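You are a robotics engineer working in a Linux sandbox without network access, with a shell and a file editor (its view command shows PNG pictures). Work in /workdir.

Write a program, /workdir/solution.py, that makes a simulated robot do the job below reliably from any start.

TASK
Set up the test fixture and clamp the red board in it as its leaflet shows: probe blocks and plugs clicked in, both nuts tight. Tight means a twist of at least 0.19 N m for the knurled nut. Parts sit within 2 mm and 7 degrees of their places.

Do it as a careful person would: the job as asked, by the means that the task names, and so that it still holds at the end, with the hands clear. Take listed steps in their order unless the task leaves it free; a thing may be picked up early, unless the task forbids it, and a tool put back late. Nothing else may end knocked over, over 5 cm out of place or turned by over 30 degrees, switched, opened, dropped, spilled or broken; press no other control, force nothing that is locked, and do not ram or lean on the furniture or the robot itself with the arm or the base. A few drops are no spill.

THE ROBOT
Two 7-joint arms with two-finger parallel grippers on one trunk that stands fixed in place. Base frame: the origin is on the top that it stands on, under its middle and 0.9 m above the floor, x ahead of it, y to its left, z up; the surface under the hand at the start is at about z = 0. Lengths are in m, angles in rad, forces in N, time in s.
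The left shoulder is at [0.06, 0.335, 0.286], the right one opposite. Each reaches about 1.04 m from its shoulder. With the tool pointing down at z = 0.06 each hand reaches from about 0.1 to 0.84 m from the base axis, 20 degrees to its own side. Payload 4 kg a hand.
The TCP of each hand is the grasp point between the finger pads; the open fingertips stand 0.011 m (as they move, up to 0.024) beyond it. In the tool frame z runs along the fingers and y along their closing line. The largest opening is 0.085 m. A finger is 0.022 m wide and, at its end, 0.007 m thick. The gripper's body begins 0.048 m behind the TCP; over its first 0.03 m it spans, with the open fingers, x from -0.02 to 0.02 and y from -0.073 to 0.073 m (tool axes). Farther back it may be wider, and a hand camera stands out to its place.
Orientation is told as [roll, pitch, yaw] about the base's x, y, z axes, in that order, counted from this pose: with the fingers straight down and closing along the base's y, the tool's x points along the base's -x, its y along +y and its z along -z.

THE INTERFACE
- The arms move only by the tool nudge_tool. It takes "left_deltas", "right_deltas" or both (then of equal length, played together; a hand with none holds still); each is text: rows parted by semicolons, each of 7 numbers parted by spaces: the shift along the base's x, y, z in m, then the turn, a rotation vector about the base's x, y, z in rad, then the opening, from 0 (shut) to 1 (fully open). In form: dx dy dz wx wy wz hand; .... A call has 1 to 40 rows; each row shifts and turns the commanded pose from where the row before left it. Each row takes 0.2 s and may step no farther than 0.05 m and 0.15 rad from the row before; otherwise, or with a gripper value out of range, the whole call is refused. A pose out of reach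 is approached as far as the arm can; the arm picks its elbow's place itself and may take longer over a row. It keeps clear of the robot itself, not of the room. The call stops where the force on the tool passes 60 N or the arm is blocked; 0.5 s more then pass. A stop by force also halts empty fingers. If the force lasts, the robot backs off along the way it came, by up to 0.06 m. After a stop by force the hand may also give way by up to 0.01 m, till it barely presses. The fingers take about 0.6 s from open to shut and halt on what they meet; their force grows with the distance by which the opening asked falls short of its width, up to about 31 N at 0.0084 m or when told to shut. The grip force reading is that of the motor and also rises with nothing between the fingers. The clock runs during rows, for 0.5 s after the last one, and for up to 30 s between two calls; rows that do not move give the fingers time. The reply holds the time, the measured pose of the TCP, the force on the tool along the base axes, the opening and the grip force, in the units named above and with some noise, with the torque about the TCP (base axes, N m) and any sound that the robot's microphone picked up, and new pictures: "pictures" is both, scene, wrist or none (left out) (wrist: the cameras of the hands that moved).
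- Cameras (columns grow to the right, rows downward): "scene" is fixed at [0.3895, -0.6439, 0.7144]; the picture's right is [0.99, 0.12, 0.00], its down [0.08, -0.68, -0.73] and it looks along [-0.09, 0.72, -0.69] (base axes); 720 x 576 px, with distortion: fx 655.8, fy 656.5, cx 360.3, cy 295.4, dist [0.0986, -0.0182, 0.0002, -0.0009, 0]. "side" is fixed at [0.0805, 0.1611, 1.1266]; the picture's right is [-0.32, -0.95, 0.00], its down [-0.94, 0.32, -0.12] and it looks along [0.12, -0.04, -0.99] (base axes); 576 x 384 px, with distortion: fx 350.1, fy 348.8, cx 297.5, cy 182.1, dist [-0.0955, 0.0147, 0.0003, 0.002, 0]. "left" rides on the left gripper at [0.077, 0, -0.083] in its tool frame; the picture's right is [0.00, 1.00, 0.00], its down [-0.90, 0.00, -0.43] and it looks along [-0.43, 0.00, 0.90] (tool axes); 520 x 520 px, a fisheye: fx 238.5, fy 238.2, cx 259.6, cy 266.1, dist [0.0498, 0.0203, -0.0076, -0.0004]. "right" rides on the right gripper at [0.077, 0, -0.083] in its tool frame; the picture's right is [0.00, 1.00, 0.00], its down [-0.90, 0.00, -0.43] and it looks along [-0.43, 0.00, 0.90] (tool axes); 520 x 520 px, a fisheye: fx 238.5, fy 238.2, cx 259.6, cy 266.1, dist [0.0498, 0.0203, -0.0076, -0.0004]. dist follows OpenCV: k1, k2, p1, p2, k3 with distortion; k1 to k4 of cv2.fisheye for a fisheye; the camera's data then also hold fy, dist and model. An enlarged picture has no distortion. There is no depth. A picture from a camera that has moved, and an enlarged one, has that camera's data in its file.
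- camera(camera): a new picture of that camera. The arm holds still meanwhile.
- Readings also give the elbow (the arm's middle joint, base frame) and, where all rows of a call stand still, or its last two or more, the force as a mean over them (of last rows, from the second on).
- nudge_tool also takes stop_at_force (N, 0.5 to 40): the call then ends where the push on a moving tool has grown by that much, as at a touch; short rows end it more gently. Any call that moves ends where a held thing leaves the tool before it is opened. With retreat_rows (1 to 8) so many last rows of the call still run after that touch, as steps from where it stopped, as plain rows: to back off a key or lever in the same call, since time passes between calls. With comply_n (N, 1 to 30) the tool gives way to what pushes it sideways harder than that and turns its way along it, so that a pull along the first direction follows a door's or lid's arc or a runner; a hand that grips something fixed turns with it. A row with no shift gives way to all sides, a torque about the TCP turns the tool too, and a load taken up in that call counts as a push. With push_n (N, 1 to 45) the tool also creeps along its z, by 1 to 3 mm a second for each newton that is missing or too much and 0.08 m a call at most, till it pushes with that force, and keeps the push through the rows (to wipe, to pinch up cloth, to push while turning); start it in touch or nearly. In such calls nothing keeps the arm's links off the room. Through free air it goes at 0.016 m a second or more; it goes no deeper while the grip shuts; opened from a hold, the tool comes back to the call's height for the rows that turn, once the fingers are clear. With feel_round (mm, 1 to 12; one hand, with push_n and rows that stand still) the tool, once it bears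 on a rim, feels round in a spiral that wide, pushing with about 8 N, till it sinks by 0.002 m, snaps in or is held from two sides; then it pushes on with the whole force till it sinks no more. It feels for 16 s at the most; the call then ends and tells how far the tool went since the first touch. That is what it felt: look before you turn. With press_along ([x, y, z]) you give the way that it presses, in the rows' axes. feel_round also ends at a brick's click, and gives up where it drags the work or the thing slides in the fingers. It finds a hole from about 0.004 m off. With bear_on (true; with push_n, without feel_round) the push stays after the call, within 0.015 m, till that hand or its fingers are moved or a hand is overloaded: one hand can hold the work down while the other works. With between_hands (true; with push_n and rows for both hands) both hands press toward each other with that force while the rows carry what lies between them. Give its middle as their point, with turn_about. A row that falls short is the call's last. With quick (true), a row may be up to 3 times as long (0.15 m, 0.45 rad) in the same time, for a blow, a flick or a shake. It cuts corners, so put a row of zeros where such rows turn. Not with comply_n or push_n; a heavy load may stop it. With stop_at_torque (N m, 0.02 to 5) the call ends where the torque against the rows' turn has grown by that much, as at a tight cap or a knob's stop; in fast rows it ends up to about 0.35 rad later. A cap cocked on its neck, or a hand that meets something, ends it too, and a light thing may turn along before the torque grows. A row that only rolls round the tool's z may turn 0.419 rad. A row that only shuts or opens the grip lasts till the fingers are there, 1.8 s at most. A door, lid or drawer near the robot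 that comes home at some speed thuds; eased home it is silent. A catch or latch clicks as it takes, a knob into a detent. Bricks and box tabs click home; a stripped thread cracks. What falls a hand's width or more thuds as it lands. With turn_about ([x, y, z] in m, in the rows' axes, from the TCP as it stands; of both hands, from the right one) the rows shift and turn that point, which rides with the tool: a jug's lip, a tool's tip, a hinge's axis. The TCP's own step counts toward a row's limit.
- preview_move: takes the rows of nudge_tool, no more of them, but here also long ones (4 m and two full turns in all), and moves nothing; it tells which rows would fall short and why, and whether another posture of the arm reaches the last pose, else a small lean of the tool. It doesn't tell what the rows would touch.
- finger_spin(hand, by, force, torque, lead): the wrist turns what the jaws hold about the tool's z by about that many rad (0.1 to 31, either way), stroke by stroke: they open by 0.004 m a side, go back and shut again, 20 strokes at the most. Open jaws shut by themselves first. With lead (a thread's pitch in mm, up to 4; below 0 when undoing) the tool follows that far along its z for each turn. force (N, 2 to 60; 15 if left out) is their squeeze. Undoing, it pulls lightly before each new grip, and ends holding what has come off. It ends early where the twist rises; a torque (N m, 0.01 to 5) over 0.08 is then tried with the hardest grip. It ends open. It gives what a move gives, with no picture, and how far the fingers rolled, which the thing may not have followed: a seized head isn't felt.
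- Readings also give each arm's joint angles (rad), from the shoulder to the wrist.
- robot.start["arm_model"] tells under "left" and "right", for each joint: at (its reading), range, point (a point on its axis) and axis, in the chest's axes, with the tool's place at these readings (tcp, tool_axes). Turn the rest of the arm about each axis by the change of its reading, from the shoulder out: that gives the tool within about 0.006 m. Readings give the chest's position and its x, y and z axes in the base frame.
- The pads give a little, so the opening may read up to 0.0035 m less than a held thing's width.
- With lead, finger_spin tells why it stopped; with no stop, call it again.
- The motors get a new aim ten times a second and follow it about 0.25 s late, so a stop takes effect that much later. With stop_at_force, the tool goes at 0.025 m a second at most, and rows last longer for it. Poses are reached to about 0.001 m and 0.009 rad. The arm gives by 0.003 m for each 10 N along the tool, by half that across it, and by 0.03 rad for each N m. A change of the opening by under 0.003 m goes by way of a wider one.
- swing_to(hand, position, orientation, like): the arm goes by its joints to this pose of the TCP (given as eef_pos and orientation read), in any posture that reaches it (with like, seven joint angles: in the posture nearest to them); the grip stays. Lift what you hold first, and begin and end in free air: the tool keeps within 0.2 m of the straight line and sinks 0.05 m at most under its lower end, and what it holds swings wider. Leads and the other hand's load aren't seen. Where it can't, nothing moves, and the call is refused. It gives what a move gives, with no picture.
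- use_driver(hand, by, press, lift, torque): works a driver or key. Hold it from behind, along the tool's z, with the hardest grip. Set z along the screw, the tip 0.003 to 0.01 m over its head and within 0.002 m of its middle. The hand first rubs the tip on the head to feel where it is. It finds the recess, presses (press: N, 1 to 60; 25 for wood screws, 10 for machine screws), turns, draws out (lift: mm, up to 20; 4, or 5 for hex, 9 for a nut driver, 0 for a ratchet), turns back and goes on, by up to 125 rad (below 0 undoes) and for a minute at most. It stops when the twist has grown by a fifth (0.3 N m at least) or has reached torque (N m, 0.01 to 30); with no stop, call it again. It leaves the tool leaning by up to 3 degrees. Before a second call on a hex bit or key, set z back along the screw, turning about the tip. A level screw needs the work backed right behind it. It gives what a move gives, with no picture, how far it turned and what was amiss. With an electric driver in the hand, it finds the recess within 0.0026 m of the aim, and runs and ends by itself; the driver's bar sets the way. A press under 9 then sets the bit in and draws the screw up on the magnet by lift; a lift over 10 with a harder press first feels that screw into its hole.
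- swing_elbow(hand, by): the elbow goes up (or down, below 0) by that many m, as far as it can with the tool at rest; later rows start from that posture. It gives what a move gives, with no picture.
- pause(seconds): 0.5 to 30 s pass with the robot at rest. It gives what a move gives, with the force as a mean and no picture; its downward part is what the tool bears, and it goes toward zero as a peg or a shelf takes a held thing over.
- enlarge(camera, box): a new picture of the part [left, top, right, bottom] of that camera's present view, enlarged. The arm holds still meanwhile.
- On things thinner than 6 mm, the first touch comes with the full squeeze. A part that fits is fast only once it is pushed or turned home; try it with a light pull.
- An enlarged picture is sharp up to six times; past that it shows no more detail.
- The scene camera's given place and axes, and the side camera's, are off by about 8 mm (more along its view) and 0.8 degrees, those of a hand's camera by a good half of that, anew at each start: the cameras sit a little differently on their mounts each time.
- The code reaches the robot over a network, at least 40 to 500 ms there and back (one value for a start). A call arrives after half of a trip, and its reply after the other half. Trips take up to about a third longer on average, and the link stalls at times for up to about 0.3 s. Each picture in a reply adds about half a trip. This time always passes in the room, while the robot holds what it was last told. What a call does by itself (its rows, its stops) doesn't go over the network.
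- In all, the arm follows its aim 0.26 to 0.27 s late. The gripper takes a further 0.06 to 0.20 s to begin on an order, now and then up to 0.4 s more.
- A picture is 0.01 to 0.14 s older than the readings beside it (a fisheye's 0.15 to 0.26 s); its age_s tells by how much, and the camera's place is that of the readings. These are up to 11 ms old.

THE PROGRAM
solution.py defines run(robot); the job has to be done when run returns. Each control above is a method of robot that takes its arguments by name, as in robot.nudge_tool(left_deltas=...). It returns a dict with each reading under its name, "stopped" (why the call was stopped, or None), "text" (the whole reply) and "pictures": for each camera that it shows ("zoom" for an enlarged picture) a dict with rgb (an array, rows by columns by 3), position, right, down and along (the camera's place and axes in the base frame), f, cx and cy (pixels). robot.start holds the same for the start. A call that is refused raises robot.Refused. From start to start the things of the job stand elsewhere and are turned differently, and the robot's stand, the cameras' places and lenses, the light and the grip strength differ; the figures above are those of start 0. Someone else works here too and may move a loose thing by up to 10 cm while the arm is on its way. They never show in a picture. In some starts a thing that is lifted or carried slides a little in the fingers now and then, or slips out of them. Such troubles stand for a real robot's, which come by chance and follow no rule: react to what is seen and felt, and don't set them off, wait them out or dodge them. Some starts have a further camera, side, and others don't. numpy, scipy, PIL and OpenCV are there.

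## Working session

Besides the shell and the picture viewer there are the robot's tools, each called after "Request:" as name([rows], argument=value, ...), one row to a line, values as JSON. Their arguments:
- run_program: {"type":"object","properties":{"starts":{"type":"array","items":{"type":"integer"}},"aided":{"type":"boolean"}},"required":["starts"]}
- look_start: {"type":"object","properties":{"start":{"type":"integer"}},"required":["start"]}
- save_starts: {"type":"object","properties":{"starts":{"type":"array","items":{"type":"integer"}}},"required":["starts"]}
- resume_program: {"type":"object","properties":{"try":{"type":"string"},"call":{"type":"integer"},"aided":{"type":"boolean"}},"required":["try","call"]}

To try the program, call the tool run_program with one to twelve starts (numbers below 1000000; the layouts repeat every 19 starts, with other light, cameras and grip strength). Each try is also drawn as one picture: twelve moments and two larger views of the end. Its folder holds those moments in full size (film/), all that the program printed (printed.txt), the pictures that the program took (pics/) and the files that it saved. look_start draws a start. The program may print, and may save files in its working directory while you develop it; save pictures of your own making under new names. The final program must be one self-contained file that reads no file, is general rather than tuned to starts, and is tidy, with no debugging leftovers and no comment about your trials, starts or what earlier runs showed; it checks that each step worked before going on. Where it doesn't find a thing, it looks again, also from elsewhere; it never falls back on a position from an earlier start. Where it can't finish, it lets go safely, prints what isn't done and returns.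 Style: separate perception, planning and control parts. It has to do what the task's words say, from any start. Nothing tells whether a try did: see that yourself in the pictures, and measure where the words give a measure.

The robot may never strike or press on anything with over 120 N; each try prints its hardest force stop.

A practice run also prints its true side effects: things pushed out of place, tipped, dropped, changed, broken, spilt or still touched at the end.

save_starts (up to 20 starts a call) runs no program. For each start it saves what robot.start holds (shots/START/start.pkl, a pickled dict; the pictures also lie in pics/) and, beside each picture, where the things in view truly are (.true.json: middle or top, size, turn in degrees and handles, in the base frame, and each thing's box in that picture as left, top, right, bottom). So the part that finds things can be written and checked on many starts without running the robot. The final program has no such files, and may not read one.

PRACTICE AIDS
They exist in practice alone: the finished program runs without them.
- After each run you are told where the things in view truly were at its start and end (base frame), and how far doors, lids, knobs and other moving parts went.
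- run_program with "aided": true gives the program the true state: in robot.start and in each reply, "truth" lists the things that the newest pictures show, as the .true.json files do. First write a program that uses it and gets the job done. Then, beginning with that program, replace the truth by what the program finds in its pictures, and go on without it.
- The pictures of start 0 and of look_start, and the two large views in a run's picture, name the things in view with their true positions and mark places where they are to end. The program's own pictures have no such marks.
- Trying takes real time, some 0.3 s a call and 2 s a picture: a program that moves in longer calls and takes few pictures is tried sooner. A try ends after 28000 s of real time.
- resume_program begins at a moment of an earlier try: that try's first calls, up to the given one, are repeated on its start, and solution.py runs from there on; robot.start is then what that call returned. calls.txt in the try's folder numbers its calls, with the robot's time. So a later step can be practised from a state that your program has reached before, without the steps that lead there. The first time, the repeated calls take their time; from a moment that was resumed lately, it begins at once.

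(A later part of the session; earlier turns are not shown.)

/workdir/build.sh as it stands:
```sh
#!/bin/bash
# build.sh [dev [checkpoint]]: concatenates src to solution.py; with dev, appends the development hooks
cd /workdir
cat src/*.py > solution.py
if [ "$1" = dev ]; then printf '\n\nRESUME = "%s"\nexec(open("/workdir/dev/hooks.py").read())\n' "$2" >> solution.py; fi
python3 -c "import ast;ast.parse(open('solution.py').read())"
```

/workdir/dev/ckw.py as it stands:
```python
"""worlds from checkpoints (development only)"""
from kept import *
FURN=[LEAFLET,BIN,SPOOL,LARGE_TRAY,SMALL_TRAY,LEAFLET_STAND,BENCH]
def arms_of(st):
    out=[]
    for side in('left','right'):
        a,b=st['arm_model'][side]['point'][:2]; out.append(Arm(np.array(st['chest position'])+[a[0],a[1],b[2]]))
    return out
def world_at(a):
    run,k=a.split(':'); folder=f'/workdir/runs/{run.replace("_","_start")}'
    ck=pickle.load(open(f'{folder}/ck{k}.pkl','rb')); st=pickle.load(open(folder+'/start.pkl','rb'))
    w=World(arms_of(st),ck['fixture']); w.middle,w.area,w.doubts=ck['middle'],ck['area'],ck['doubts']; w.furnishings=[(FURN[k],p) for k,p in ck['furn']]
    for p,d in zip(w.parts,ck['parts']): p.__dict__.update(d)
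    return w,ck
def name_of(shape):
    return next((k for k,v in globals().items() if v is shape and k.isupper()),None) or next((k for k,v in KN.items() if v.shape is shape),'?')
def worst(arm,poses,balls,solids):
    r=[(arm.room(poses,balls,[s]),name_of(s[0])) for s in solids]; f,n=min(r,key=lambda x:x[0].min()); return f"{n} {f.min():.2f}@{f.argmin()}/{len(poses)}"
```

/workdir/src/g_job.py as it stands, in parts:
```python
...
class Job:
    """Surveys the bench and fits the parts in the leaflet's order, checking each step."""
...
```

Request:
run_program(starts=[212,213,214,215,216,217,218,219,228,230])

```text
start 212: the program ran to its end; ended at 1095 s after 453 calls; force stops 0; side effects: none; picture: runs/031_start212/film.png
truly, at the start (base frame, m): test fixture middle [0.321, 0.224, 0.047], turned 15.0 degrees; locating pin middle [0.474, 0.247, 0.016], turned 139.0 degrees; support post middle [0.141, 0.508, 0.012], turned -160.0 degrees; stop sleeve middle [0.463, 0.568, 0.02], turned 126.0 degrees; locating pin middle [0.498, 0.47, 0.016], turned -170.0 degrees; support post middle [0.477, 0.354, 0.012], turned 180.0 degrees; stop sleeve middle [0.148, 0.262, 0.02], turned 5.0 degrees; sensor board middle [0.26, 0.009, 0.02], turned 108.0 degrees; pressure plate middle [0.504, -0.103, 0.026], turned -176.0 degrees; probe block middle [0.512, 0.54, 0.012], turned 135.0 degrees; probe block middle [0.364, 0.36, 0.012], turned -173.0 degrees; probe block middle [0.347, 0.561, 0.012], turned -128.0 degrees; probe block middle [0.494, 0.301, 0.012], turned 54.0 degrees; knurled nut middle [0.23, 0.477, 0.008], turned 109.0 degrees; knurled nut middle [0.376, 0.5, 0.021], turned -133.0 degrees; coding plug middle [0.092, -0.107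, 0.016], turned -103.0 degrees
truly, at the end (base frame, m): test fixture middle [0.321, 0.224, 0.047], turned 15.0 degrees; locating pin middle [0.362, 0.286, 0.043], turned 141.0 degrees; stop sleeve middle [0.227, 0.217, 0.056], turned 66.0 degrees; support post middle [0.254, 0.258, 0.039], turned 149.0 degrees; stop sleeve middle [0.405, 0.265, 0.056], turned -7.0 degrees; sensor board middle [0.316, 0.241, 0.059], turned 15.0 degrees; pressure plate middle [0.316, 0.24, 0.08], turned -165.0 degrees; probe block middle [0.288, 0.253, 0.04], turned 15.0 degrees; probe block middle [0.334, 0.266, 0.04], turned -165.0 degrees; probe block middle [0.298, 0.216, 0.04], turned -165.0 degrees; probe block middle [0.344, 0.229, 0.04], turned 15.0 degrees; knurled nut middle [0.227, 0.217, 0.091], turned 56.0 degrees; knurled nut middle [0.405, 0.265, 0.091], turned 170.0 degrees; coding plug middle [0.305, 0.151, 0.044], turned -165.0 degrees; loopback plug middle [0.371, 0.169, 0.044], turned 16.0 degrees; clear parts box middle [0.41, -0.33, 0.06], turned -90.0 degrees
Done: the board is clamped in the fixture.

start 213: the program ran to its end; ended at 939 s after 391 calls; force stops 0; side effects: none; picture: runs/031_start213/film.png
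truly, at the start (base frame, m): test fixture middle [0.362, 0.13, 0.047], turned -90.0 degrees; locating pin middle [0.552, 0.444, 0.016], turned 101.0 degrees; support post middle [0.23, 0.191, 0.012], turned -48.0 degrees; stop sleeve middle [0.281, 0.453, 0.02], turned 20.0 degrees; locating pin middle [0.568, 0.331, 0.016], turned 96.0 degrees; support post middle [0.482, 0.08, 0.012], turned 113.0 degrees; stop sleeve middle [0.355, -0.034, 0.02], turned 53.0 degrees; sensor board middle [0.16, -0.015, 0.007], turned -97.0 degrees; pressure plate middle [0.476, -0.12, 0.026], turned 81.0 degrees; probe block middle [0.187, 0.437, 0.012], turned 90.0 degrees; probe block middle [0.523, 0.343, 0.012], turned 95.0 degrees; probe block middle [0.201, 0.281, 0.012], turned -121.0 degrees; probe block middle [0.092, 0.186, 0.012], turned 87.0 degrees; knurled nut middle [0.447, 0.365, 0.021], turned 60.0 degrees; knurled nut middle [0.188, 0.102, 0.008], turned -32.0 degrees; coding plug middle [0.168, -0.156, 0.016], turned -35.0 degrees
truly, at the end (base frame, m): test fixture middle [0.362, 0.13, 0.047], turned -90.0 degrees; locating pin middle [0.412, 0.074, 0.043], turned 59.0 degrees; support post middle [0.348, 0.074, 0.039], turned -63.0 degrees; stop sleeve middle [0.38, 0.038, 0.056], turned -63.0 degrees; locating pin middle [0.348, 0.186, 0.043], turned 66.0 degrees; support post middle [0.411, 0.186, 0.039], turned 128.0 degrees; stop sleeve middle [0.38, 0.222, 0.056], turned 69.0 degrees; sensor board middle [0.38, 0.13, 0.059], turned -90.0 degrees; pressure plate middle [0.379, 0.13, 0.08], turned 90.0 degrees; probe block middle [0.399, 0.154, 0.04], turned 90.0 degrees; probe block middle [0.399, 0.106, 0.04], turned 90.0 degrees; probe block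 middle [0.361, 0.154, 0.04], turned -90.0 degrees; probe block middle [0.361, 0.106, 0.04], turned 90.0 degrees; knurled nut middle [0.38, 0.222, 0.091], turned 3.0 degrees; knurled nut middle [0.38, 0.038, 0.091], turned -88.0 degrees; coding plug middle [0.296, 0.164, 0.044], turned 90.0 degrees
Done: the board is clamped in the fixture.

start 214: the program ran to its end; ended at 925 s after 379 calls; force stops 0; side effects: none; picture: runs/031_start214/film.png
truly, at the start (base frame, m): test fixture middle [0.362, 0.23, 0.047], turned -90.0 degrees; locating pin middle [0.241, 0.267, 0.016], turned -58.0 degrees; support post middle [0.533, 0.18, 0.012], turned -172.0 degrees; stop sleeve middle [0.194, 0.301, 0.02], turned -37.0 degrees; locating pin middle [0.237, 0.347, 0.016], turned 103.0 degrees; support post middle [0.192, 0.588, 0.012], turned 79.0 degrees; stop sleeve middle [0.502, 0.222, 0.02], turned -176.0 degrees; sensor board middle [0.281, 0.002, 0.02], turned -95.0 degrees; pressure plate middle [0.455, -0.035, 0.026], turned -58.0 degrees; probe block middle [0.504, 0.322, 0.012], turned -132.0 degrees; probe block middle [0.175, 0.358, 0.012], turned -34.0 degrees; probe block middle [0.174, 0.123, 0.012], turned 137.0 degrees; probe block middle [0.546, 0.52, 0.012], turned 105.0 degrees; knurled nut middle [0.286, 0.569, 0.008], turned -169.0 degrees; knurled nut middle [0.247, 0.221, 0.008], turned -159.0 degrees; coding plug middle [0.07, 0.133, 0.016], turned -93.0 degrees
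truly, at the end (base frame, m): test fixture middle [0.362, 0.23, 0.047], turned -90.0 degrees; locating pin middle [0.348, 0.286, 0.043], turned -73.0 degrees; support post middle [0.348, 0.174, 0.039], turned 172.0 degrees; stop sleeve middle [0.38, 0.138, 0.056], turned -69.0 degrees; locating pin middle [0.412, 0.174, 0.043], turned 88.0 degrees; support post middle [0.412, 0.286, 0.039], turned 19.0 degrees; stop sleeve middle [0.38, 0.322, 0.056], turned -157.0 degrees; sensor board middle [0.38, 0.23, 0.059], turned -90.0 degrees; pressure plate middle [0.38, 0.231, 0.08], turned -90.0 degrees; probe block middle [0.399, 0.254, 0.04], turned -90.0 degrees; probe block middle [0.399, 0.206, 0.04], turned -90.0 degrees; probe block middle [0.361, 0.254, 0.04], turned 90.0 degrees; probe block middle [0.361, 0.206, 0.04], turned 90.0 degrees; knurled nut middle [0.38, 0.322, 0.091], turned 118.0 degrees; knurled nut middle [0.38, 0.138, 0.091], turned 157.0 degrees; coding plug middle [0.296, 0.264, 0.044], turned -90.0 degrees
Done: the board is clamped in the fixture.

start 215: the program ran to its end; ended at 1101 s after 486 calls; force stops 0; side effects: none; picture: runs/031_start215/film.png
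truly, at the start (base frame, m): test fixture middle [0.362, 0.13, 0.047], turned -90.0 degrees; locating pin middle [0.566, 0.395, 0.016], turned -134.0 degrees; support post middle [0.169, 0.468, 0.012], turned -178.0 degrees; stop sleeve middle [0.191, 0.359, 0.02], turned 111.0 degrees; locating pin middle [0.473, 0.415, 0.006], turned -85.0 degrees; support post middle [0.377, 0.289, 0.012], turned -103.0 degrees; stop sleeve middle [0.144, 0.247, 0.02], turned 74.0 degrees; sensor board middle [0.166, -0.007, 0.014], turned -48.0 degrees; pressure plate middle [0.436, -0.145, 0.026], turned 56.0 degrees; probe block middle [0.483, 0.197, 0.012], turned -104.0 degrees; probe block middle [0.45, 0.278, 0.012], turned 109.0 degrees; probe block middle [0.142, 0.117, 0.012], turned 39.0 degrees; probe block middle [0.504, 0.152, 0.012], turned 1.0 degrees; knurled nut middle [0.221, 0.132, 0.008], turned -55.0 degrees; knurled nut middle [0.378, 0.459, 0.021], turned -46.0 degrees; coding plug middle [0.095, -0.124, 0.016], turned 163.0 degrees
truly, at the end (base frame, m): test fixture middle [0.362, 0.13, 0.047], turned -90.0 degrees; locating pin middle [0.348, 0.186, 0.043], turned 151.0 degrees; support post middle [0.412, 0.186, 0.039], turned 77.0 degrees; stop sleeve middle [0.38, 0.038, 0.056], turned 66.0 degrees; locating pin middle [0.412, 0.074, 0.043], turned 154.0 degrees; support post middle [0.348, 0.074, 0.039], turned -133.0 degrees; stop sleeve middle [0.38, 0.222, 0.056], turned 59.0 degrees; sensor board middle [0.38, 0.13, 0.059], turned -90.0 degrees; pressure plate middle [0.381, 0.13, 0.08], turned 90.0 degrees; probe block middle [0.399, 0.154, 0.04], turned -90.0 degrees; probe block middle [0.399, 0.106, 0.04], turned 90.0 degrees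; probe block middle [0.361, 0.154, 0.04], turned 89.0 degrees; probe block middle [0.361, 0.106, 0.04], turned 90.0 degrees; knurled nut middle [0.38, 0.222, 0.091], turned -97.0 degrees; knurled nut middle [0.38, 0.038, 0.091], turned -139.0 degrees; coding plug middle [0.296, 0.164, 0.044], turned 90.0 degrees
Done: the board is clamped in the fixture.

start 216: the program ran to its end; ended at 1156 s after 445 calls; force stops 0; side effects: none; picture: runs/031_start216/film.png
truly, at the start (base frame, m): test fixture middle [0.312, 0.08, 0.047], turned -90.0 degrees; locating pin middle [0.431, 0.125, 0.016], turned 160.0 degrees; support post middle [0.462, 0.247, 0.012], turned 63.0 degrees; stop sleeve middle [0.455, 0.337, 0.02], turned -77.0 degrees; locating pin middle [-0.002, 0.195, 0.016], turned 131.0 degrees; support post middle [0.432, -0.058, 0.012], turned -138.0 degrees; stop sleeve middle [0.095, -0.073, 0.02], turned 103.0 degrees; sensor board middle [0.134, 0.153, 0.007], turned 99.0 degrees; pressure plate middle [0.43, -0.251, 0.026], turned 4.0 degrees; probe block middle [0.451, 0.389, 0.012], turned 76.0 degrees; probe block middle [0.43, 0.203, 0.012], turned -46.0 degrees; probe block middle [0.396, 0.414, 0.012], turned -168.0 degrees; probe block middle [0.17, 0.285, 0.012], turned 104.0 degrees; knurled nut middle [0.146, 0.371, 0.008], turned -100.0 degrees; knurled nut middle [0.122, 0.276, 0.008], turned -80.0 degrees; coding plug middle [0.405, -0.104, 0.016], turned 97.0 degrees
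truly, at the end (base frame, m): test fixture middle [0.308, 0.077, 0.047], turned -92.0 degrees; locating pin middle [0.356, 0.019, 0.043], turned 157.0 degrees; support post middle [0.292, 0.022, 0.039], turned 60.0 degrees; stop sleeve middle [0.33, 0.168, 0.056], turned -86.0 degrees; locating pin middle [0.297, 0.134, 0.043], turned 99.0 degrees; support post middle [0.36, 0.13, 0.039], turned -126.0 degrees; stop sleeve middle [0.322, -0.015, 0.056], turned 101.0 degrees; sensor board middle [0.327, 0.077, 0.059], turned -93.0 degrees; pressure plate middle [0.326, 0.076, 0.08], turned 87.0 degrees; probe block middle [0.346, 0.099, 0.04], turned 87.0 degrees; probe block middle [0.344, 0.051, 0.04], turned -93.0 degrees; probe block middle [0.308, 0.101, 0.04], turned 88.0 degrees; probe block middle [0.306, 0.053, 0.04], turned 88.0 degrees; knurled nut middle [0.322, -0.016, 0.091], turned 134.0 degrees; knurled nut middle [0.33, 0.168, 0.091], turned -21.0 degrees; coding plug middle [0.244, 0.114, 0.044], turned 88.0 degrees
Done: the board is clamped in the fixture.

start 217: the program ran to its end; ended at 662 s after 236 calls; force stops 0; side effects: none; picture: runs/031_start217/film.png
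truly, at the start (base frame, m): test fixture middle [0.362, 0.13, 0.047], turned -90.0 degrees; locating pin middle [0.53, 0.25, 0.016], turned 111.0 degrees; support post middle [0.13, 0.354, 0.012], turned 8.0 degrees; stop sleeve middle [0.315, 0.465, 0.02], turned -41.0 degrees; locating pin middle [0.538, 0.434, 0.016], turned -88.0 degrees; support post middle [0.354, 0.405, 0.016], turned -110.0 degrees; stop sleeve middle [0.507, 0.103, 0.02], turned 30.0 degrees; sensor board middle [0.183, 0.168, 0.007], turned -27.0 degrees; pressure plate middle [0.411, -0.184, 0.026], turned -111.0 degrees; probe block middle [0.52, 0.315, 0.012], turned -71.0 degrees; probe block middle [0.1, 0.396, 0.012], turned -165.0 degrees; probe block middle [0.484, 0.256, 0.012], turned 90.0 degrees; probe block middle [0.076, 0.194, 0.012], turned -109.0 degrees; knurled nut middle [0.499, 0.176, 0.008], turned 2.0 degrees; knurled nut middle [0.415, 0.336, 0.02], turned 1.0 degrees; coding plug middle [0.482, -0.019, 0.016], turned 125.0 degrees
truly, at the end (base frame, m): test fixture middle [0.362, 0.13, 0.047], turned -90.0 degrees; locating pin middle [0.53, 0.25, 0.016], turned 111.0 degrees; support post middle [0.13, 0.354, 0.012], turned 8.0 degrees; stop sleeve middle [0.315, 0.465, 0.02], turned -41.0 degrees; locating pin middle [0.538, 0.434, 0.016], turned -88.0 degrees; support post middle [0.354, 0.405, 0.016], turned -110.0 degrees; stop sleeve middle [0.507, 0.103, 0.02], turned 30.0 degrees; sensor board middle [0.183, 0.168, 0.007], turned -27.0 degrees; pressure plate middle [0.411, -0.184, 0.026], turned -111.0 degrees; probe block middle [0.399, 0.154, 0.04], turned -90.0 degrees; probe block middle [0.095, 0.386, 0.012], turned -119.0 degrees; probe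 block middle [0.484, 0.256, 0.012], turned 90.0 degrees; probe block middle [0.076, 0.194, 0.012], turned -109.0 degrees; knurled nut middle [0.499, 0.176, 0.008], turned 2.0 degrees; knurled nut middle [0.415, 0.336, 0.02], turned 1.0 degrees; coding plug middle [0.482, -0.019, 0.016], turned 125.0 degrees
Stopped (yellow probe block: the left hand was stopped on its way).
Not done: yellow probe block, blue probe block, orange probe block, front locating pin, back locating pin, back support post, front support post, red board, left stop sleeve, right stop sleeve, pressure plate, left knurled nut, right knurled nut, purple plug, white plug.

start 218: the program ran to its end; ended at 1156 s after 434 calls; force stops 0; side effects: none; picture: runs/031_start218/film.png
truly, at the start (base frame, m): test fixture middle [0.362, 0.13, 0.047], turned -90.0 degrees; locating pin middle [0.176, 0.197, 0.016], turned -36.0 degrees; support post middle [0.133, 0.244, 0.012], turned -60.0 degrees; stop sleeve middle [0.232, 0.123, 0.02], turned 145.0 degrees; locating pin middle [0.26, 0.473, 0.016], turned -123.0 degrees; support post middle [0.406, 0.254, 0.006], turned 2.0 degrees; stop sleeve middle [0.483, 0.208, 0.02], turned 7.0 degrees; sensor board middle [0.229, -0.068, 0.016], turned 15.0 degrees; pressure plate middle [0.426, -0.165, 0.026], turned -97.0 degrees; probe block middle [0.157, 0.336, 0.012], turned 14.0 degrees; probe block middle [0.184, 0.41, 0.012], turned 147.0 degrees; probe block middle [0.485, 0.041, 0.012], turned -108.0 degrees; probe block middle [0.495, 0.372, 0.012], turned 48.0 degrees; knurled nut middle [0.174, 0.141, 0.008], turned -95.0 degrees; knurled nut middle [0.234, 0.269, 0.008], turned 160.0 degrees; coding plug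 middle [0.268, -0.275, 0.016], turned 157.0 degrees
truly, at the end (base frame, m): test fixture middle [0.362, 0.13, 0.047], turned -90.0 degrees; locating pin middle [0.412, 0.074, 0.043], turned -55.0 degrees; stop sleeve middle [0.38, 0.038, 0.056], turned 142.0 degrees; locating pin middle [0.349, 0.186, 0.043], turned 154.0 degrees; support post middle [0.348, 0.074, 0.039], turned -136.0 degrees; stop sleeve middle [0.381, 0.222, 0.056], turned 133.0 degrees; sensor board middle [0.381, 0.13, 0.059], turned -90.0 degrees; pressure plate middle [0.38, 0.129, 0.08], turned -91.0 degrees; probe block middle [0.4, 0.154, 0.04], turned -91.0 degrees; probe block middle [0.362, 0.154, 0.04], turned -90.0 degrees; probe block middle [0.361, 0.106, 0.04], turned 90.0 degrees; knurled nut middle [0.38, 0.038, 0.091], turned -151.0 degrees; knurled nut middle [0.381, 0.222, 0.091], turned 116.0 degrees; coding plug middle [0.297, 0.164, 0.044], turned -90.0 degrees; loopback plug middle [0.296, 0.096, 0.044], turned -90.0 degrees; clear parts box middle [0.41, -0.43, 0.06], turned -90.0 degrees
Done: the board is clamped in the fixture.

start 219: the program ran to its end; ended at 1095 s after 403 calls; force stops 0; side effects: none; picture: runs/031_start219/film.png
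truly, at the start (base frame, m): test fixture middle [0.328, 0.454, 0.047], turned -90.0 degrees; locating pin middle [0.1, 0.571, 0.016], turned -128.0 degrees; support post middle [0.115, 0.531, 0.012], turned 159.0 degrees; stop sleeve middle [0.466, 0.647, 0.02], turned 95.0 degrees; locating pin middle [0.05, 0.685, 0.016], turned -166.0 degrees; support post middle [0.39, 0.771, 0.012], turned -133.0 degrees; stop sleeve middle [0.013, 0.564, 0.02], turned -29.0 degrees; sensor board middle [0.16, 0.192, 0.02], turned 79.0 degrees; pressure plate middle [0.324, 0.193, 0.026], turned -85.0 degrees; probe block middle [0.077, 0.745, 0.012], turned 162.0 degrees; probe block middle [0.443, 0.698, 0.012], turned -158.0 degrees; probe block middle [0.168, 0.428, 0.012], turned 156.0 degrees; probe block middle [-0.004, 0.614, 0.012], turned -115.0 degrees; knurled nut middle [0.403, 0.602, 0.008], turned -19.0 degrees; knurled nut middle [0.195, 0.757, 0.008], turned -50.0 degrees; coding plug middle [0.149, 0.306, 0.016], turned -93.0 degrees
truly, at the end (base frame, m): test fixture middle [0.328, 0.454, 0.047], turned -90.0 degrees; locating pin middle [0.315, 0.51, 0.043], turned 142.0 degrees; support post middle [0.314, 0.398, 0.039], turned 145.0 degrees; stop sleeve middle [0.347, 0.546, 0.056], turned 104.0 degrees; locating pin middle [0.378, 0.398, 0.043], turned 118.0 degrees; support post middle [0.378, 0.509, 0.039], turned -164.0 degrees; stop sleeve middle [0.346, 0.362, 0.056], turned -120.0 degrees; sensor board middle [0.347, 0.454, 0.059], turned -90.0 degrees; pressure plate middle [0.346, 0.454, 0.08], turned -90.0 degrees; probe block middle [0.365, 0.478, 0.04], turned 90.0 degrees; probe block middle [0.365, 0.43, 0.04], turned 89.0 degrees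; probe block middle [0.327, 0.478, 0.04], turned 90.0 degrees; probe block middle [0.327, 0.43, 0.04], turned -90.0 degrees; knurled nut middle [0.345, 0.362, 0.091], turned -74.0 degrees; knurled nut middle [0.347, 0.546, 0.091], turned -119.0 degrees; coding plug middle [0.263, 0.489, 0.044], turned 90.0 degrees
Done: the board is clamped in the fixture.

start 228: the program ran to its end; ended at 930 s after 409 calls; force stops 0; side effects: none; picture: runs/031_start228/film.png
truly, at the start (base frame, m): test fixture middle [0.362, 0.13, 0.047], turned -90.0 degrees; locating pin middle [0.187, 0.433, 0.016], turned 60.0 degrees; support post middle [0.52, 0.1, 0.012], turned -79.0 degrees; stop sleeve middle [0.211, 0.211, 0.02], turned 11.0 degrees; locating pin middle [0.522, 0.25, 0.016], turned 171.0 degrees; support post middle [0.122, 0.143, 0.012], turned 179.0 degrees; stop sleeve middle [0.577, 0.427, 0.02], turned -85.0 degrees; sensor board middle [0.162, -0.025, 0.013], turned -114.0 degrees; pressure plate middle [0.418, -0.168, 0.026], turned -104.0 degrees; probe block middle [0.499, 0.059, 0.012], turned -79.0 degrees; probe block middle [0.242, 0.089, 0.012], turned -4.0 degrees; probe block middle [0.213, 0.147, 0.012], turned -152.0 degrees; probe block middle [0.079, 0.244, 0.012], turned 33.0 degrees; knurled nut middle [0.491, 0.311, 0.008], turned 101.0 degrees; knurled nut middle [0.401, 0.398, 0.021], turned -65.0 degrees; coding plug middle [0.093, -0.25, 0.016], turned 29.0 degrees
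truly, at the end (base frame, m): test fixture middle [0.362, 0.13, 0.047], turned -90.0 degrees; locating pin middle [0.348, 0.186, 0.043], turned 30.0 degrees; stop sleeve middle [0.38, 0.222, 0.056], turned -4.0 degrees; locating pin middle [0.412, 0.074, 0.043], turned -158.0 degrees; support post middle [0.348, 0.073, 0.039], turned 150.0 degrees; stop sleeve middle [0.38, 0.037, 0.056], turned -155.0 degrees; sensor board middle [0.38, 0.13, 0.059], turned -90.0 degrees; pressure plate middle [0.38, 0.129, 0.08], turned -90.0 degrees; probe block middle [0.399, 0.154, 0.04], turned -90.0 degrees; probe block middle [0.399, 0.106, 0.04], turned -90.0 degrees; probe block middle [0.361, 0.154, 0.04], turned -90.0 degrees; probe block middle [0.361, 0.106, 0.04], turned 90.0 degrees; knurled nut middle [0.38, 0.038, 0.091], turned 9.0 degrees; knurled nut middle [0.38, 0.222, 0.091], turned -119.0 degrees; coding plug middle [0.297, 0.163, 0.044], turned -89.0 degrees; loopback plug middle [0.296, 0.095, 0.044], turned 90.0 degrees
Done: the board is clamped in the fixture.

start 230: the program ran to its end; ended at 1010 s after 420 calls; force stops 0; side effects: none; picture: runs/031_start230/film.png
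truly, at the start (base frame, m): test fixture middle [0.362, 0.13, 0.047], turned -90.0 degrees; locating pin middle [0.504, 0.161, 0.016], turned 56.0 degrees; support post middle [0.118, 0.378, 0.012], turned -153.0 degrees; stop sleeve middle [0.178, 0.349, 0.02], turned -22.0 degrees; locating pin middle [0.379, 0.486, 0.016], turned 55.0 degrees; support post middle [0.118, 0.228, 0.012], turned -49.0 degrees; stop sleeve middle [0.519, 0.355, 0.02], turned 39.0 degrees; sensor board middle [0.148, 0.034, 0.007], turned 173.0 degrees; pressure plate middle [0.587, -0.19, 0.026], turned -177.0 degrees; probe block middle [0.505, 0.245, 0.012], turned 163.0 degrees; probe block middle [0.115, 0.178, 0.012], turned -50.0 degrees; probe block middle [0.515, 0.302, 0.012], turned 127.0 degrees; probe block middle [0.158, 0.262, 0.012], turned 90.0 degrees; knurled nut middle [0.449, 0.462, 0.008], turned -169.0 degrees; knurled nut middle [0.169, 0.167, 0.008], turned -41.0 degrees; coding plug middle [0.159, -0.045, 0.016], turned -163.0 degrees
truly, at the end (base frame, m): test fixture middle [0.362, 0.13, 0.047], turned -90.0 degrees; locating pin middle [0.412, 0.074, 0.043], turned 41.0 degrees; support post middle [0.412, 0.186, 0.039], turned -171.0 degrees; stop sleeve middle [0.38, 0.038, 0.056], turned -68.0 degrees; locating pin middle [0.348, 0.186, 0.043], turned -6.0 degrees; support post middle [0.348, 0.074, 0.039], turned 28.0 degrees; stop sleeve middle [0.38, 0.222, 0.056], turned 23.0 degrees; sensor board middle [0.38, 0.13, 0.059], turned -90.0 degrees; pressure plate middle [0.38, 0.13, 0.08], turned -90.0 degrees; probe block middle [0.399, 0.154, 0.04], turned 90.0 degrees; probe block middle [0.399, 0.106, 0.04], turned -90.0 degrees;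 probe block middle [0.361, 0.154, 0.04], turned 90.0 degrees; probe block middle [0.361, 0.106, 0.04], turned 90.0 degrees; knurled nut middle [0.38, 0.038, 0.091], turned 99.0 degrees; knurled nut middle [0.38, 0.222, 0.091], turned -82.0 degrees; coding plug middle [0.296, 0.165, 0.045], turned -90.0 degrees
Done: the board is clamped in the fixture.
```

```bash
cd /workdir; cp solution.py bak/solution_031.py; mkdir -p bak/src_031; cp src/*.py bak/src_031/; ls runs/031_start217; sed -n 95,150p runs/031_start217/calls.txt | cut -c1-260
```

```text
calls.txt
film
film.png
pics
printed.txt
solution.py
95 127.6 s nudge_tool
96 128.8 s nudge_tool
97 131.8 s nudge_tool
98 131.9 s enlarge
99 132.1 s enlarge
100 133.7 s nudge_tool
101 135.3 s nudge_tool
102 137.0 s nudge_tool
103 138.5 s nudge_tool
104 140.0 s nudge_tool
105 141.7 s nudge_tool
106 147.8 s nudge_tool
107 147.9 s enlarge
108 149.5 s nudge_tool
109 149.7 s enlarge
110 151.3 s nudge_tool
111 153.5 s nudge_tool
112 154.8 s nudge_tool
113 156.5 s nudge_tool
114 158.0 s nudge_tool
115 159.4 s nudge_tool
116 159.6 s enlarge
117 172.5 s nudge_tool
118 172.7 s enlarge
119 175.4 s nudge_tool
120 175.6 s enlarge
121 184.2 s nudge_tool
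122 186.2 s nudge_tool
123 187.5 s nudge_tool
124 189.1 s nudge_tool
125 190.8 s nudge_tool
126 200.8 s nudge_tool
127 200.9 s enlarge
128 203.9 s nudge_tool
129 204.1 s enlarge
130 213.5 s nudge_tool
131 215.0 s nudge_tool
132 215.1 s enlarge
133 217.5 s nudge_tool
134 219.2 s nudge_tool
135 228.6 s nudge_tool
136 228.7 s enlarge
137 231.1 s nudge_tool
138 232.7 s nudge_tool
139 242.3 s nudge_tool
140 242.5 s enlarge
141 244.9 s nudge_tool
142 246.5 s nudge_tool
143 255.7 s nudge_tool
144 255.8 s enlarge
145 258.2 s nudge_tool
146 259.3 s nudge_tool
147 268.6 s nudge_tool
148 268.8 s enlarge
149 271.2 s nudge_tool
150 272.8 s nudge_tool
```

View /workdir/runs/031_start217/film.png

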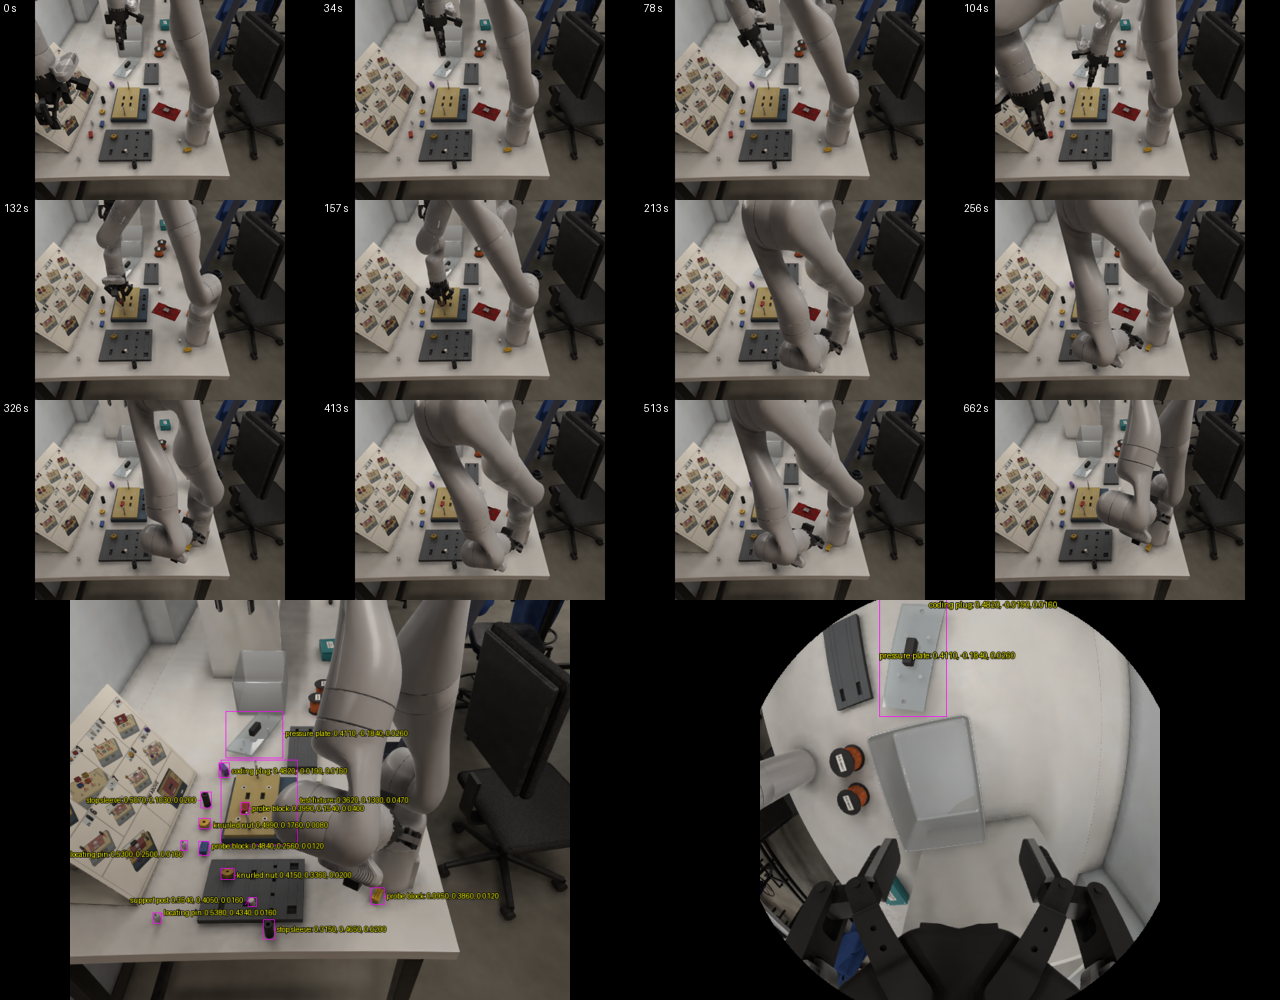

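```bash
cd /workdir; cat dev/hooks.py; cat dev/hooks_now.py; cat dev/dry.py; cat dev/show.py; ls runs | grep -E "start(8|27|46|103|198)$"
```

```text
"""development hooks, exec'd after the program: logging, overlays, checkpoints, truth-based survey"""
import time,pickle,re,sys,os,json,traceback
sys.path[:0]=['/workdir/dev','/workdir']
np.set_printoptions(precision=2,suppress=True,linewidth=170)
_out=open('out.txt','w',buffering=1); _t0=time.time(); _S={'n':0,'t':0,'k':0}
def log(*a): print(f"[{_S['n']} {_S['t']:.0f}s]",*a,file=_out)
def mm(v): return np.round(np.asarray(v)*1000,1)
def dpose(a,b): return f"{mm(a[:3,3]-b[:3,3])} {np.round(np.degrees(turn_vector(a[:3,:3]@b[:3,:3].T)),1)}"
_plain=re.compile(r"^(t|(left|right)_(eef_pos|orientation|contact_force|torque|grip_width|gripper_force|joint angles|elbow|mean force)|chest \w+|(left|right) joints allow.*):")
class Spy:
    def __init__(s,r): s.r=r; s.start=r.start; s.Refused=r.Refused; s.truth=r.start.get('truth')
    def __getattr__(s,name):
        f=getattr(s.r,name)
        def call(**kw):
            _S['n']+=1
            r=f(**kw); _S['t']=r.get('t',_S['t'])
            if r.get('truth'): s.truth=r['truth']
            if name in('enlarge','camera') and 'heard' in r['text']: log('    look',re.findall('heard.*',r['text']))
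            if name not in('enlarge','camera'):
                side=kw.get('hand') or ('left' if 'left_deltas' in kw else 'right')
                extra=[l for l in r['text'].split('\n') if not _plain.match(l)]
                o={k:v for k,v in kw.items() if 'deltas' not in k}
                if VERBOSE or extra or r['stopped']:
                    n=kw.get(side+'_deltas','').count(';')+1
                    log('   ',name[:6],side[0],n,o or '',mm(r.get(side+'_eef_pos',0)),'F',r.get(side+'_contact_force'),'w',r.get(side+'_grip_width'),*( [r.get(side+'_joint angles')] if n>6 or extra else []),' | '.join(extra).replace('; the commanded pose is now the measured one',''))
            return r
        return call
def overlay(tag,views,shape,pose):
    for v in views:
        im=np.clip((v.rgb/255.)**0.7*270,0,255).astype(np.uint8)
        for u in Outline(v,shape,pose).pixels: cv2.circle(im,(int(u[0]*16),int(u[1]*16)),14,(0,255,0),-1,cv2.LINE_AA,4)
        _S['k']+=1; cv2.imwrite(f"o{_S['k']:03d}_{tag}.jpg",im[...,::-1])
def wrap(owner,name,after=None,before=None):
    f=owner[name] if isinstance(owner,dict) else getattr(owner,name)
    def g(*a,**k):
        if before: before(*a,**k)
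        r=f(*a,**k)
        if after: after(r,*a,**k)
        return r
    if isinstance(owner,dict): owner[name]=g
    else: setattr(owner,name,g)
G=globals()
exec(open('/workdir/dev/hooks_now.py').read())
VERBOSE=False
KINDS={'plug':PLUG,'nut':NUT,'pin':PIN,'plate':PLATE,'block':BLOCK,'board':BOARD,'sleeve':SLEEVE,'post':POST}
KNAME={v:k for k,v in KINDS.items()}
FURN=[LEAFLET,BIN,SPOOL,LARGE_TRAY,SMALL_TRAY,LEAFLET_STAND,BENCH]
def pack(v):
    return dict(given=v.given,pose=v.pose,focal=v.focal,centre=v.centre,fisheye=v.fisheye,white=v.white,png=cv2.imencode('.png',v.rgb)[1],
                cover=[(s.boxes,s.rounds,p) for s,p in v.cover])
def keep(tag,views,**kw):
    _S['k']+=1; pickle.dump(dict(views=[pack(v) for v in views],n=_S['n'],truth=_S['spy'].truth,**kw),open(f"v{_S['k']:03d}_{tag}.pkl",'wb')); return f"v{_S['k']:03d}"
def r2(x): return round(float(x),2)
def true_of(kind,pose):
    T=_S['spy'].truth
    if not T: return ''
    T=T['things'] if isinstance(T,dict) else T
    h=apply(pose,kind.shape.hull); m=apply(pose,kind.shape.middle)
    t=min(T,key=lambda t:np.linalg.norm(t['centre']-m)); d=mm(t['centre']-m)
    return f"true{d} t{t['tilt']}" if np.linalg.norm(d)<25 else 'true?'
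wrap(G,'calibrate',lambda r,groups,f:log('calib',[(mm(m[:3,3]),mm(turn_vector(m[:3,:3]))) for m in r[0]],dpose(r[1],f),'n',r[2]))
def _conf(r,views,kind,colour,pose):
    log('  confirm',keep('confirm',views,kind=KNAME[kind],colour=colour,pose=pose,fit=r.pose),r2(r.score),dpose(r.pose,pose),'at',mm(apply(r.pose,kind.shape.middle)),'tilt',round(np.degrees(tilt(r.pose))),true_of(kind,r.pose))
wrap(G,'confirm',_conf)
def _held(r,view,kind,pose,tool):
    log('  held',keep('held',[view],kind=KNAME[kind],pose=pose,tool=tool,fit=r.pose),r2(r.score),r.count,dpose(inverse(tool)@r.pose,inverse(tool)@pose),true_of(kind,r.pose))
wrap(G,'fit_held',_held)
def _fix(r,views,pose,reach):
    log('  fixture',keep('fixture',views,pose=pose,fit=r.pose),r2(r.score),r.count,dpose(r.pose,pose))
wrap(G,'fit_fixture',_fix)
def _seated(r,views,kind,seat):
    log('  seated?',keep('seated',views,kind=KNAME[kind],pose=seat,fit=r.pose),r2(r.score),r.count,dpose(r.pose,seat),true_of(kind,seat))
wrap(G,'fit_seated',_seated)
def _plan(r,world,part,busy):
    if r is None: return log('PLAN',part.name,None)
    log('PLAN',part.name,'LR'[world.arms.index(r.arm)],'seat' if r.seating else 'STAGE',r2(r.cost),'lean',round(np.degrees(np.arccos(-r.pick[2,2]))),round(np.degrees(np.arccos(-(r.goal@r.grip.tool)[2,2]))),'w',mm(r.grip.width),'short',mm(r.grip.short),f'real {time.time()-_t0:.0f}')
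wrap(World,'plan',_plan)
def _drive0(job,hand,part,level,feel): _S['d0']=hand.pose; _S['h']=[]
wrap(Hand,'press',lambda r,hand,force,feel=None:_S.setdefault('h',[]).append(hand.pose[2,3]))
wrap(Job,'drive',lambda r,job,hand,part,level,feel:log('  drive',r,'heights',mm(np.array([_S['d0'][2,3]]+_S['h'])-level),'moved',dpose(hand.pose,_S['d0'])),_drive0)
wrap(Job,'take',lambda r,job,hand,part,grip:log('  took w',mm(hand.width),'of',mm(grip.width),mm((hand.held[1]-inverse(grip.tool))[:3,3])))
wrap(World,'note',lambda r,world,s:log('NOTE',' '.join(f"{x.sort[1]}-{KNAME[x.sort[0]]}:{r2(x.belief)}" for x in s if x.belief<0.5 or len(s)<5),'n',len(s),'lost',[p.name for p in world.lost()]))
_tinit=Trouble.__init__
def _trouble(self,*a): _tinit(self,*a); log('TROUBLE',*a)
Trouble.__init__=_trouble
def checkpoint(job,part):
    w=job.world
    d=dict(fixture=w.fixture,middle=w.middle,area=w.area,doubts=w.doubts,eyes=job.eyes,busy=job.hands.index(job.busy),
           furn=[(FURN.index(s),p) for s,p in w.furnishings],parts=[{k:getattr(p,k) for k in('pose','place','vague','fast','seated','searches','rechecks')} for p in w.parts],
           hands=[{k:getattr(h,k) for k in('catches','mount','opening','gripped','pose','elbow','width')} for h in job.hands])
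    pickle.dump(d,open(f"ck{_S['n']}.pkl",'wb'))
wrap(Job,'fit',lambda r,job,part:log('SEATED' if part.seated else 'again',part.name),checkpoint)
wrap(World,'check_catches',lambda r,w,heard,last:(w.open_catches or any(p.rechecks for p in w.parts)) and log('CATCHES',heard,w.open_catches,[p.rechecks for p in w.parts if p.kind.clicks]))
NUT_TEST=False
def _after_work(r,job):
    w=job.world
    checkpoint(job,None)
    for part in [p for p in w.parts if p.kind is NUT]*NUT_TEST:
        part.pose=w.seat(part); part.failed_grips=[]; tr=w.plan(part,job.busy.arm); hand=job.hands[w.arms.index(tr.arm)]
        job.make_way(hand,np.array([tr.pick]),0.1); job.sits(part,job.inspect(hand,part,tr,0.04)); part.pose=w.seat(part)
        job.take(hand,part,tr.grip); log('NUT TEST',part.name)
        def nut_yaw():
            hand.picture(); T=_S['spy'].truth
            if not T: return None
            T=T['things'] if isinstance(T,dict) else T
            t=min(T,key=lambda t:np.linalg.norm(t['centre']-hand.pose[:3,3])); return t['yaw'],[t['yaw'] for t in T if 'fixture' in t['name']]
        rows=[f"start {nut_yaw()}"]
        for tq in (0.3,0.3,0.4,0.5,0.6,0.75):
            r=hand.read(hand.robot.finger_spin(hand=hand.side,by=3,lead=1,torque=tq)); hand.opening=hand.width
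            rows.append(f"{tq}: {nut_yaw()} {'asked' if 'torque asked' in r['text'] else 'NOT'}")
            if 'crack' in r['text'] or 'torque asked' not in r['text']: break
        log('NUT ROLL',' '.join(rows))
        job.let_go(hand,part)
wrap(Job,'work',_after_work)
def _last_look(r,job):
    try: job.circle(job.busy,around(FIXTURE,job.world.fixture,0.01),[0.3],[])
    except Trouble: pass
wrap(Job,'withdraw',_last_look)
DROPS=0
_play=Hand.play; _dropped=set(); _rng=[]
wrap(Job,'fit',None,lambda job,part:_S.update(part=part))
def _drop_play(hand,poses,still=0,**options):
    part=_S.get('part')
    if not _rng: _rng.append(np.random.default_rng(int(abs(hand.lens.rgb.sum()))))
    if DROPS and hand.held and len(poses)>6 and not options and part not in _dropped:
        _dropped.add(part)
        if _rng[0].random()<DROPS:
            k=int(_rng[0].integers(2,min(len(poses)-2,36))); rows=[]
            for j,(a,b) in enumerate(zip([hand.pose,*poses],poses[:k+3])):
                rows.append(" ".join(f"{v:.5f}" for v in (*(b-a)[:3,3],*turn_vector(b[:3,:3]@a[:3,:3].T),0 if j<k else (hand.gripped+0.012)/FULL_OPENING)))
            log('DROP',part.name,k,len(poses),mm(poses[k][:3,3]))
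            hand.read(hand.robot.nudge_tool(**{hand.side+'_deltas':'; '.join(rows)})); hand.grip(0); return False
    return _play(hand,poses,still,**options)
Hand.play=_drop_play
FAKE_POP=False
def _fake(r,job,part):
    y=job.world.middle[1,3]; name='front support post' if 0.11<y<0.125 else 'white plug' if 0.2<y<0.25 else None
    if FAKE_POP and part.seated and name==part.name and not _S.get('faked'): _S['faked']=1; job.busy.catches-=1; log('FAKE POP')
wrap(Job,'fit',_fake)
_run=run
def run(robot):
    spy=_S['spy']=Spy(robot)
    try:
        if RESUME:
            folder=os.path.dirname(RESUME); ck=pickle.load(open(RESUME,'rb')); _S['n']=int(re.findall(r'ck(\d+)',RESUME)[0])
            spy.start=pickle.load(open(folder+'/start.pkl','rb')); pickle.dump(spy.start,open('start.pkl','wb'))
            def survey(job):
                w=job.world; r=spy.pause(seconds=0.5)
                w.fixture,w.middle,w.area,w.doubts,job.eyes,job.busy=ck['fixture'],ck['middle'],ck['area'],ck['doubts'],ck['eyes'],job.hands[ck['busy']]
                w.furnishings=[(FURN[k],p) for k,p in ck['furn']]
                for p,d in zip(w.parts,ck['parts']): p.__dict__.update(d)
                for h,d in zip(job.hands,ck['hands']): h.__dict__.update(d); h.read(r)
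            Job.survey=survey
        else: pickle.dump(dict(robot.start),open('start.pkl','wb'))
        _run(spy)
    except Exception: log(traceback.format_exc()); print('EXCEPTION')
    log('END',f'real {time.time()-_t0:.0f}')
"""a dry job: the real planning and sequencing on an ideal robot (development only)"""
from ckw import *
import time
LOG=[]
class DryHand(Hand):
    def __init__(s,side,arm,pose):
        s.side,s.arm,s.pose=side,arm,pose; s.elbow=arm.elbows(pose[None])[0]; s.opening=s.width=FULL_OPENING; s.held=None; s.gripped=0; s.clicks=s.catches=0; s.report=''; s.rows=0
    def play(s,poses,still=0,**o):
        if len(poses):
            P=np.array(poses); st=s.arm.strain(P); s.rows+=len(P)
            if st.max()>=1: LOG.append(f"STRAIN {s.side} {st.max():.2f}@{st.argmax()}/{len(P)} {np.round(s.arm.joints(P[[st.argmax()]])[1][0],2)}")
            s.pose=P[-1]; s.elbow=s.arm.elbows(P[-1:])[0]
        if s.opening: s.width=s.opening
        return True
    def look(s,*a): return s.pose
    def holds(s,w): return w>0
    def raise_elbow(s): pass
    def tighten(s,level): return True
    def press(s,force,feel=None): s.pose=shifted(s.pose,-0.008*Z)
class DryJob(Job):
    def __init__(s,world,poses,busy=1):
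        s.world=world; s.hands=[DryHand(n,a,p) for n,a,p in zip(('left','right'),world.arms,poses)]; s.busy=s.hands[busy]; s.eyes=[]
    def measure(s,part,views): part.vague=False
    def sits(s,part,views): return part.fast
    def take(s,hand,part,grip): super().take(hand,part,grip); hand.width=grip.width
    def aim(s,hand,part,goal): return s.world.fixture@goal@inverse(hand.held[1])
    def drive(s,hand,part,level,feel): hand.pose=frame([*hand.pose[:2,3],level],hand.pose[:3,:3]); hand.clicks=1; return True
    def search(s,part): raise Trouble('LOST')
_ti=Trouble.__init__
def _t(self,*a): _ti(self,*a); LOG.append(a[0])
Trouble.__init__=_t
_plan=World.plan
def _p(w,part,busy):
    r=_plan(w,part,busy); LOG.append('none' if r is None else f"{'LR'[w.arms.index(r.arm)]}{'' if r.seating else '>'}{r.cost:.1f}/{np.degrees(np.arccos(-r.pick[2,2])):.0f}/{np.degrees(np.arccos(-(r.goal@r.grip.tool)[2,2])):.0f}"); return r
World.plan=_p
def do_part(job,part,goes=6):
    LOG.clear()
    for _ in range(goes):
        part.goes+=1
        try: job.fit(part)
        except Trouble: job.recover(part)
        if part.seated or part.pose is None: break
    return list(LOG)
def job_at(a):
    w,ck=world_at(a); return DryJob(w,[h['pose'] for h in ck['hands']],ck['busy'])
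if __name__=='__main__':
    import sys
    for a in sys.argv[1:]:
        job=job_at(a); part=next(p for p in job.world.parts if not p.seated); t0=time.time()
        _mw=Job.make_way
        def mw(s,busy,way,margin):
            r=_mw(s,busy,way,margin)
            if r<0.01:
                idle=s.other(busy); b=busy.balls(); b[:,4]=0.05
                LOG.append(f"way {r:.3f} idle {np.round(idle.arm.state(idle.pose),2)} {[round(float(0.05*busy.arm.room(way,b,[x]).min()),3) for x in idle.solids()]}")
            return r
        DryJob.make_way=mw
        print(a,part.name,*do_part(job,part,3),part.seated,f'{time.time()-t0:.0f}s',sep='\n  ')
_route=Arm.route
def _r(arm,start,goal,balls,solids):
    r=_route(arm,start,goal,balls,solids)
    if r is None:
        b=np.c_[balls[:,:4],balls[:,4].clip(0.025)]; rows=[]; tight=arm.room(np.array([start,goal]),b,solids)
        for height in (0.1,0.17,0.27):
            up,down=(arm.state(shifted(pose,Z*max(0.025*np.clip(1-free,0,1),height-pose[2,3]))) for pose,free in zip((start,goal),tight))
            P=arm.path([arm.state(start),up,down,arm.state(goal)]); rows.append(f"{worst(arm,P,b,solids)} s{arm.strain(P).max():.1f}@{arm.strain(P).argmax()}")
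        LOG.append(f"\n     #{mm(start[:3,3]).astype(int)}->{mm(goal[:3,3]).astype(int)} {tight} {rows}")
    return r
Arm.route=_r
"""compact view of a try's log: show.py <folder glob> [from call] [to call] | odd"""
import sys,re,glob
def tidy(l):
    l=l.replace('array','').replace('-0. ','0 ').replace(' 0. ',' 0 ')
    l=re.sub(r"\{'push_n': ([\d.]+), 'press_along': \[0, 0, -1\](?:, 'feel_round': (\d))?\}",r'push\1 f\2',l)
    l=re.sub(r"\{'hand': '\w+', ",'{',l)
    if '-j' not in sys.argv: l=re.sub(r"\[(-?[\d.]+, ){6}-?[\d.]+\] ",'',l)
    l=re.sub(r"the (left|right) tool went since the first touch",'went',l).replace('it sank and bears again, or is held from two sides','SANK').replace('stopped in row','row').replace('nudge_ ','')
    l=re.sub(r' +',' ',l).replace('[ ','[').replace(' ]',']')
    return l.strip()[:330]
args=[a for a in sys.argv[1:] if a!='-j']
for f in sorted(glob.glob(f'/workdir/runs/{args[0]}/out.txt')):
    print('==',f.split('/')[-2]); L=open(f).read().splitlines()
    if len(args)>1 and args[1]=='odd':
        for i,l in enumerate(L):
            if re.search(r'TROUBLE|DROP|\] again|drive False|STAGE|None|Trace|Error|thud|left the tool|reach|END|crack',l) and not (i and 'calib' in L[i-1]): print(tidy(l)[:170])
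    elif len(args)>1 and not args[1].isdigit():
        for l in L:
            if re.search(args[1],l): print(tidy(l))
    else:
        a,b=(int(x) for x in (args[1:]+[0,99999][len(args)-1:])[:2])
        for l in L:
            m=re.match(r'\[(\d+) ',l)
            if not m or a<=int(m[1])<=b: print(tidy(l))
013_start8
017_start27
018_start27
019_start27
020_start46
022_start103
```

```bash
cd /workdir; ls runs/031_start217/pics | grep png | sed -n 72,100p | tr '\n' ' '; sed -n 151,236p runs/031_start217/calls.txt | awk '{printf "%s:%s:%s ", $1,$2,substr($4,1,3)}'
```

```text
100_zoom.png 104_zoom.png 107_zoom.png 113_zoom.png 114_zoom.png 124_zoom.png 126_zoom.png 134_zoom.png 137_zoom.png 139_zoom.png 148_zoom.png 150_zoom.png 154_zoom.png 159_zoom.png 164_zoom.png 169_zoom.png 173_zoom.png 178_zoom.png 183_zoom.png 188_zoom.png 192_zoom.png 197_zoom.png 202_zoom.png 207_zoom.png 212_zoom.png 216_zoom.png 221_zoom.png 226_zoom.png 230_zoom.png 151:282.2:nud 152:282.3:enl 153:284.7:nud 154:285.6:nud 155:295.0:nud 156:295.1:enl 157:297.5:nud 158:299.2:nud 159:309.0:nud 160:309.2:enl 161:311.6:nud 162:312.4:nud 163:322.2:nud 164:322.3:enl 165:324.7:nud 166:326.4:nud 167:335.9:nud 168:336.1:enl 169:338.5:nud 170:340.1:nud 171:349.9:nud 172:350.1:enl 173:352.5:nud 174:354.1:nud 175:371.3:nud 176:371.4:enl 177:373.9:nud 178:375.5:nud 179:391.2:nud 180:391.3:enl 181:393.9:nud 182:395.6:nud 183:410.9:nud 184:411.0:enl 185:413.5:nud 186:414.5:nud 187:430.5:nud 188:430.7:enl 189:433.1:nud 190:434.7:nud 191:452.1:nud 192:452.2:enl 193:454.6:nud 194:456.2:nud 195:472.9:nud 196:473.0:enl 197:475.4:nud 198:477.1:nud 199:493.7:nud 200:493.8:enl 201:496.2:nud 202:497.1:nud 203:513.1:nud 204:513.2:enl 205:515.6:nud 206:516.6:nud 207:533.7:nud 208:533.8:enl 209:536.2:nud 210:537.1:nud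 211:554.2:nud 212:554.3:enl 213:556.7:nud 214:558.4:nud 215:573.2:nud 216:573.4:enl 217:575.7:nud 218:577.4:nud 219:593.0:nud 220:593.1:enl 221:595.5:nud 222:596.6:nud 223:611.3:nud 224:611.4:enl 225:613.8:nud 226:615.4:nud 227:632.6:nud 228:632.8:enl 229:635.2:nud 230:636.0:nud 231:653.2:nud 232:653.3:enl 233:655.7:nud 234:656.5:nud 235:658.2:swi 236:661.5:nud 
```

```bash
cd /workdir; cat >> dev/hooks_now.py <<'E'
STOP_GOES=5
if STOP_GOES: Job.GOES=STOP_GOES
E
./build.sh dev; python3 - <<'E'
import cv2,numpy as np
ims=[cv2.resize(cv2.imread(f'/workdir/runs/031_start217/pics/{n}_zoom.png'),(300,300)) for n in (124,126,134,137,139,148,150,154)]
cv2.imwrite('/workdir/pics/m.png',np.vstack([np.hstack(ims[:4]),np.hstack(ims[4:])]))
E
```

```text
(no output)
```

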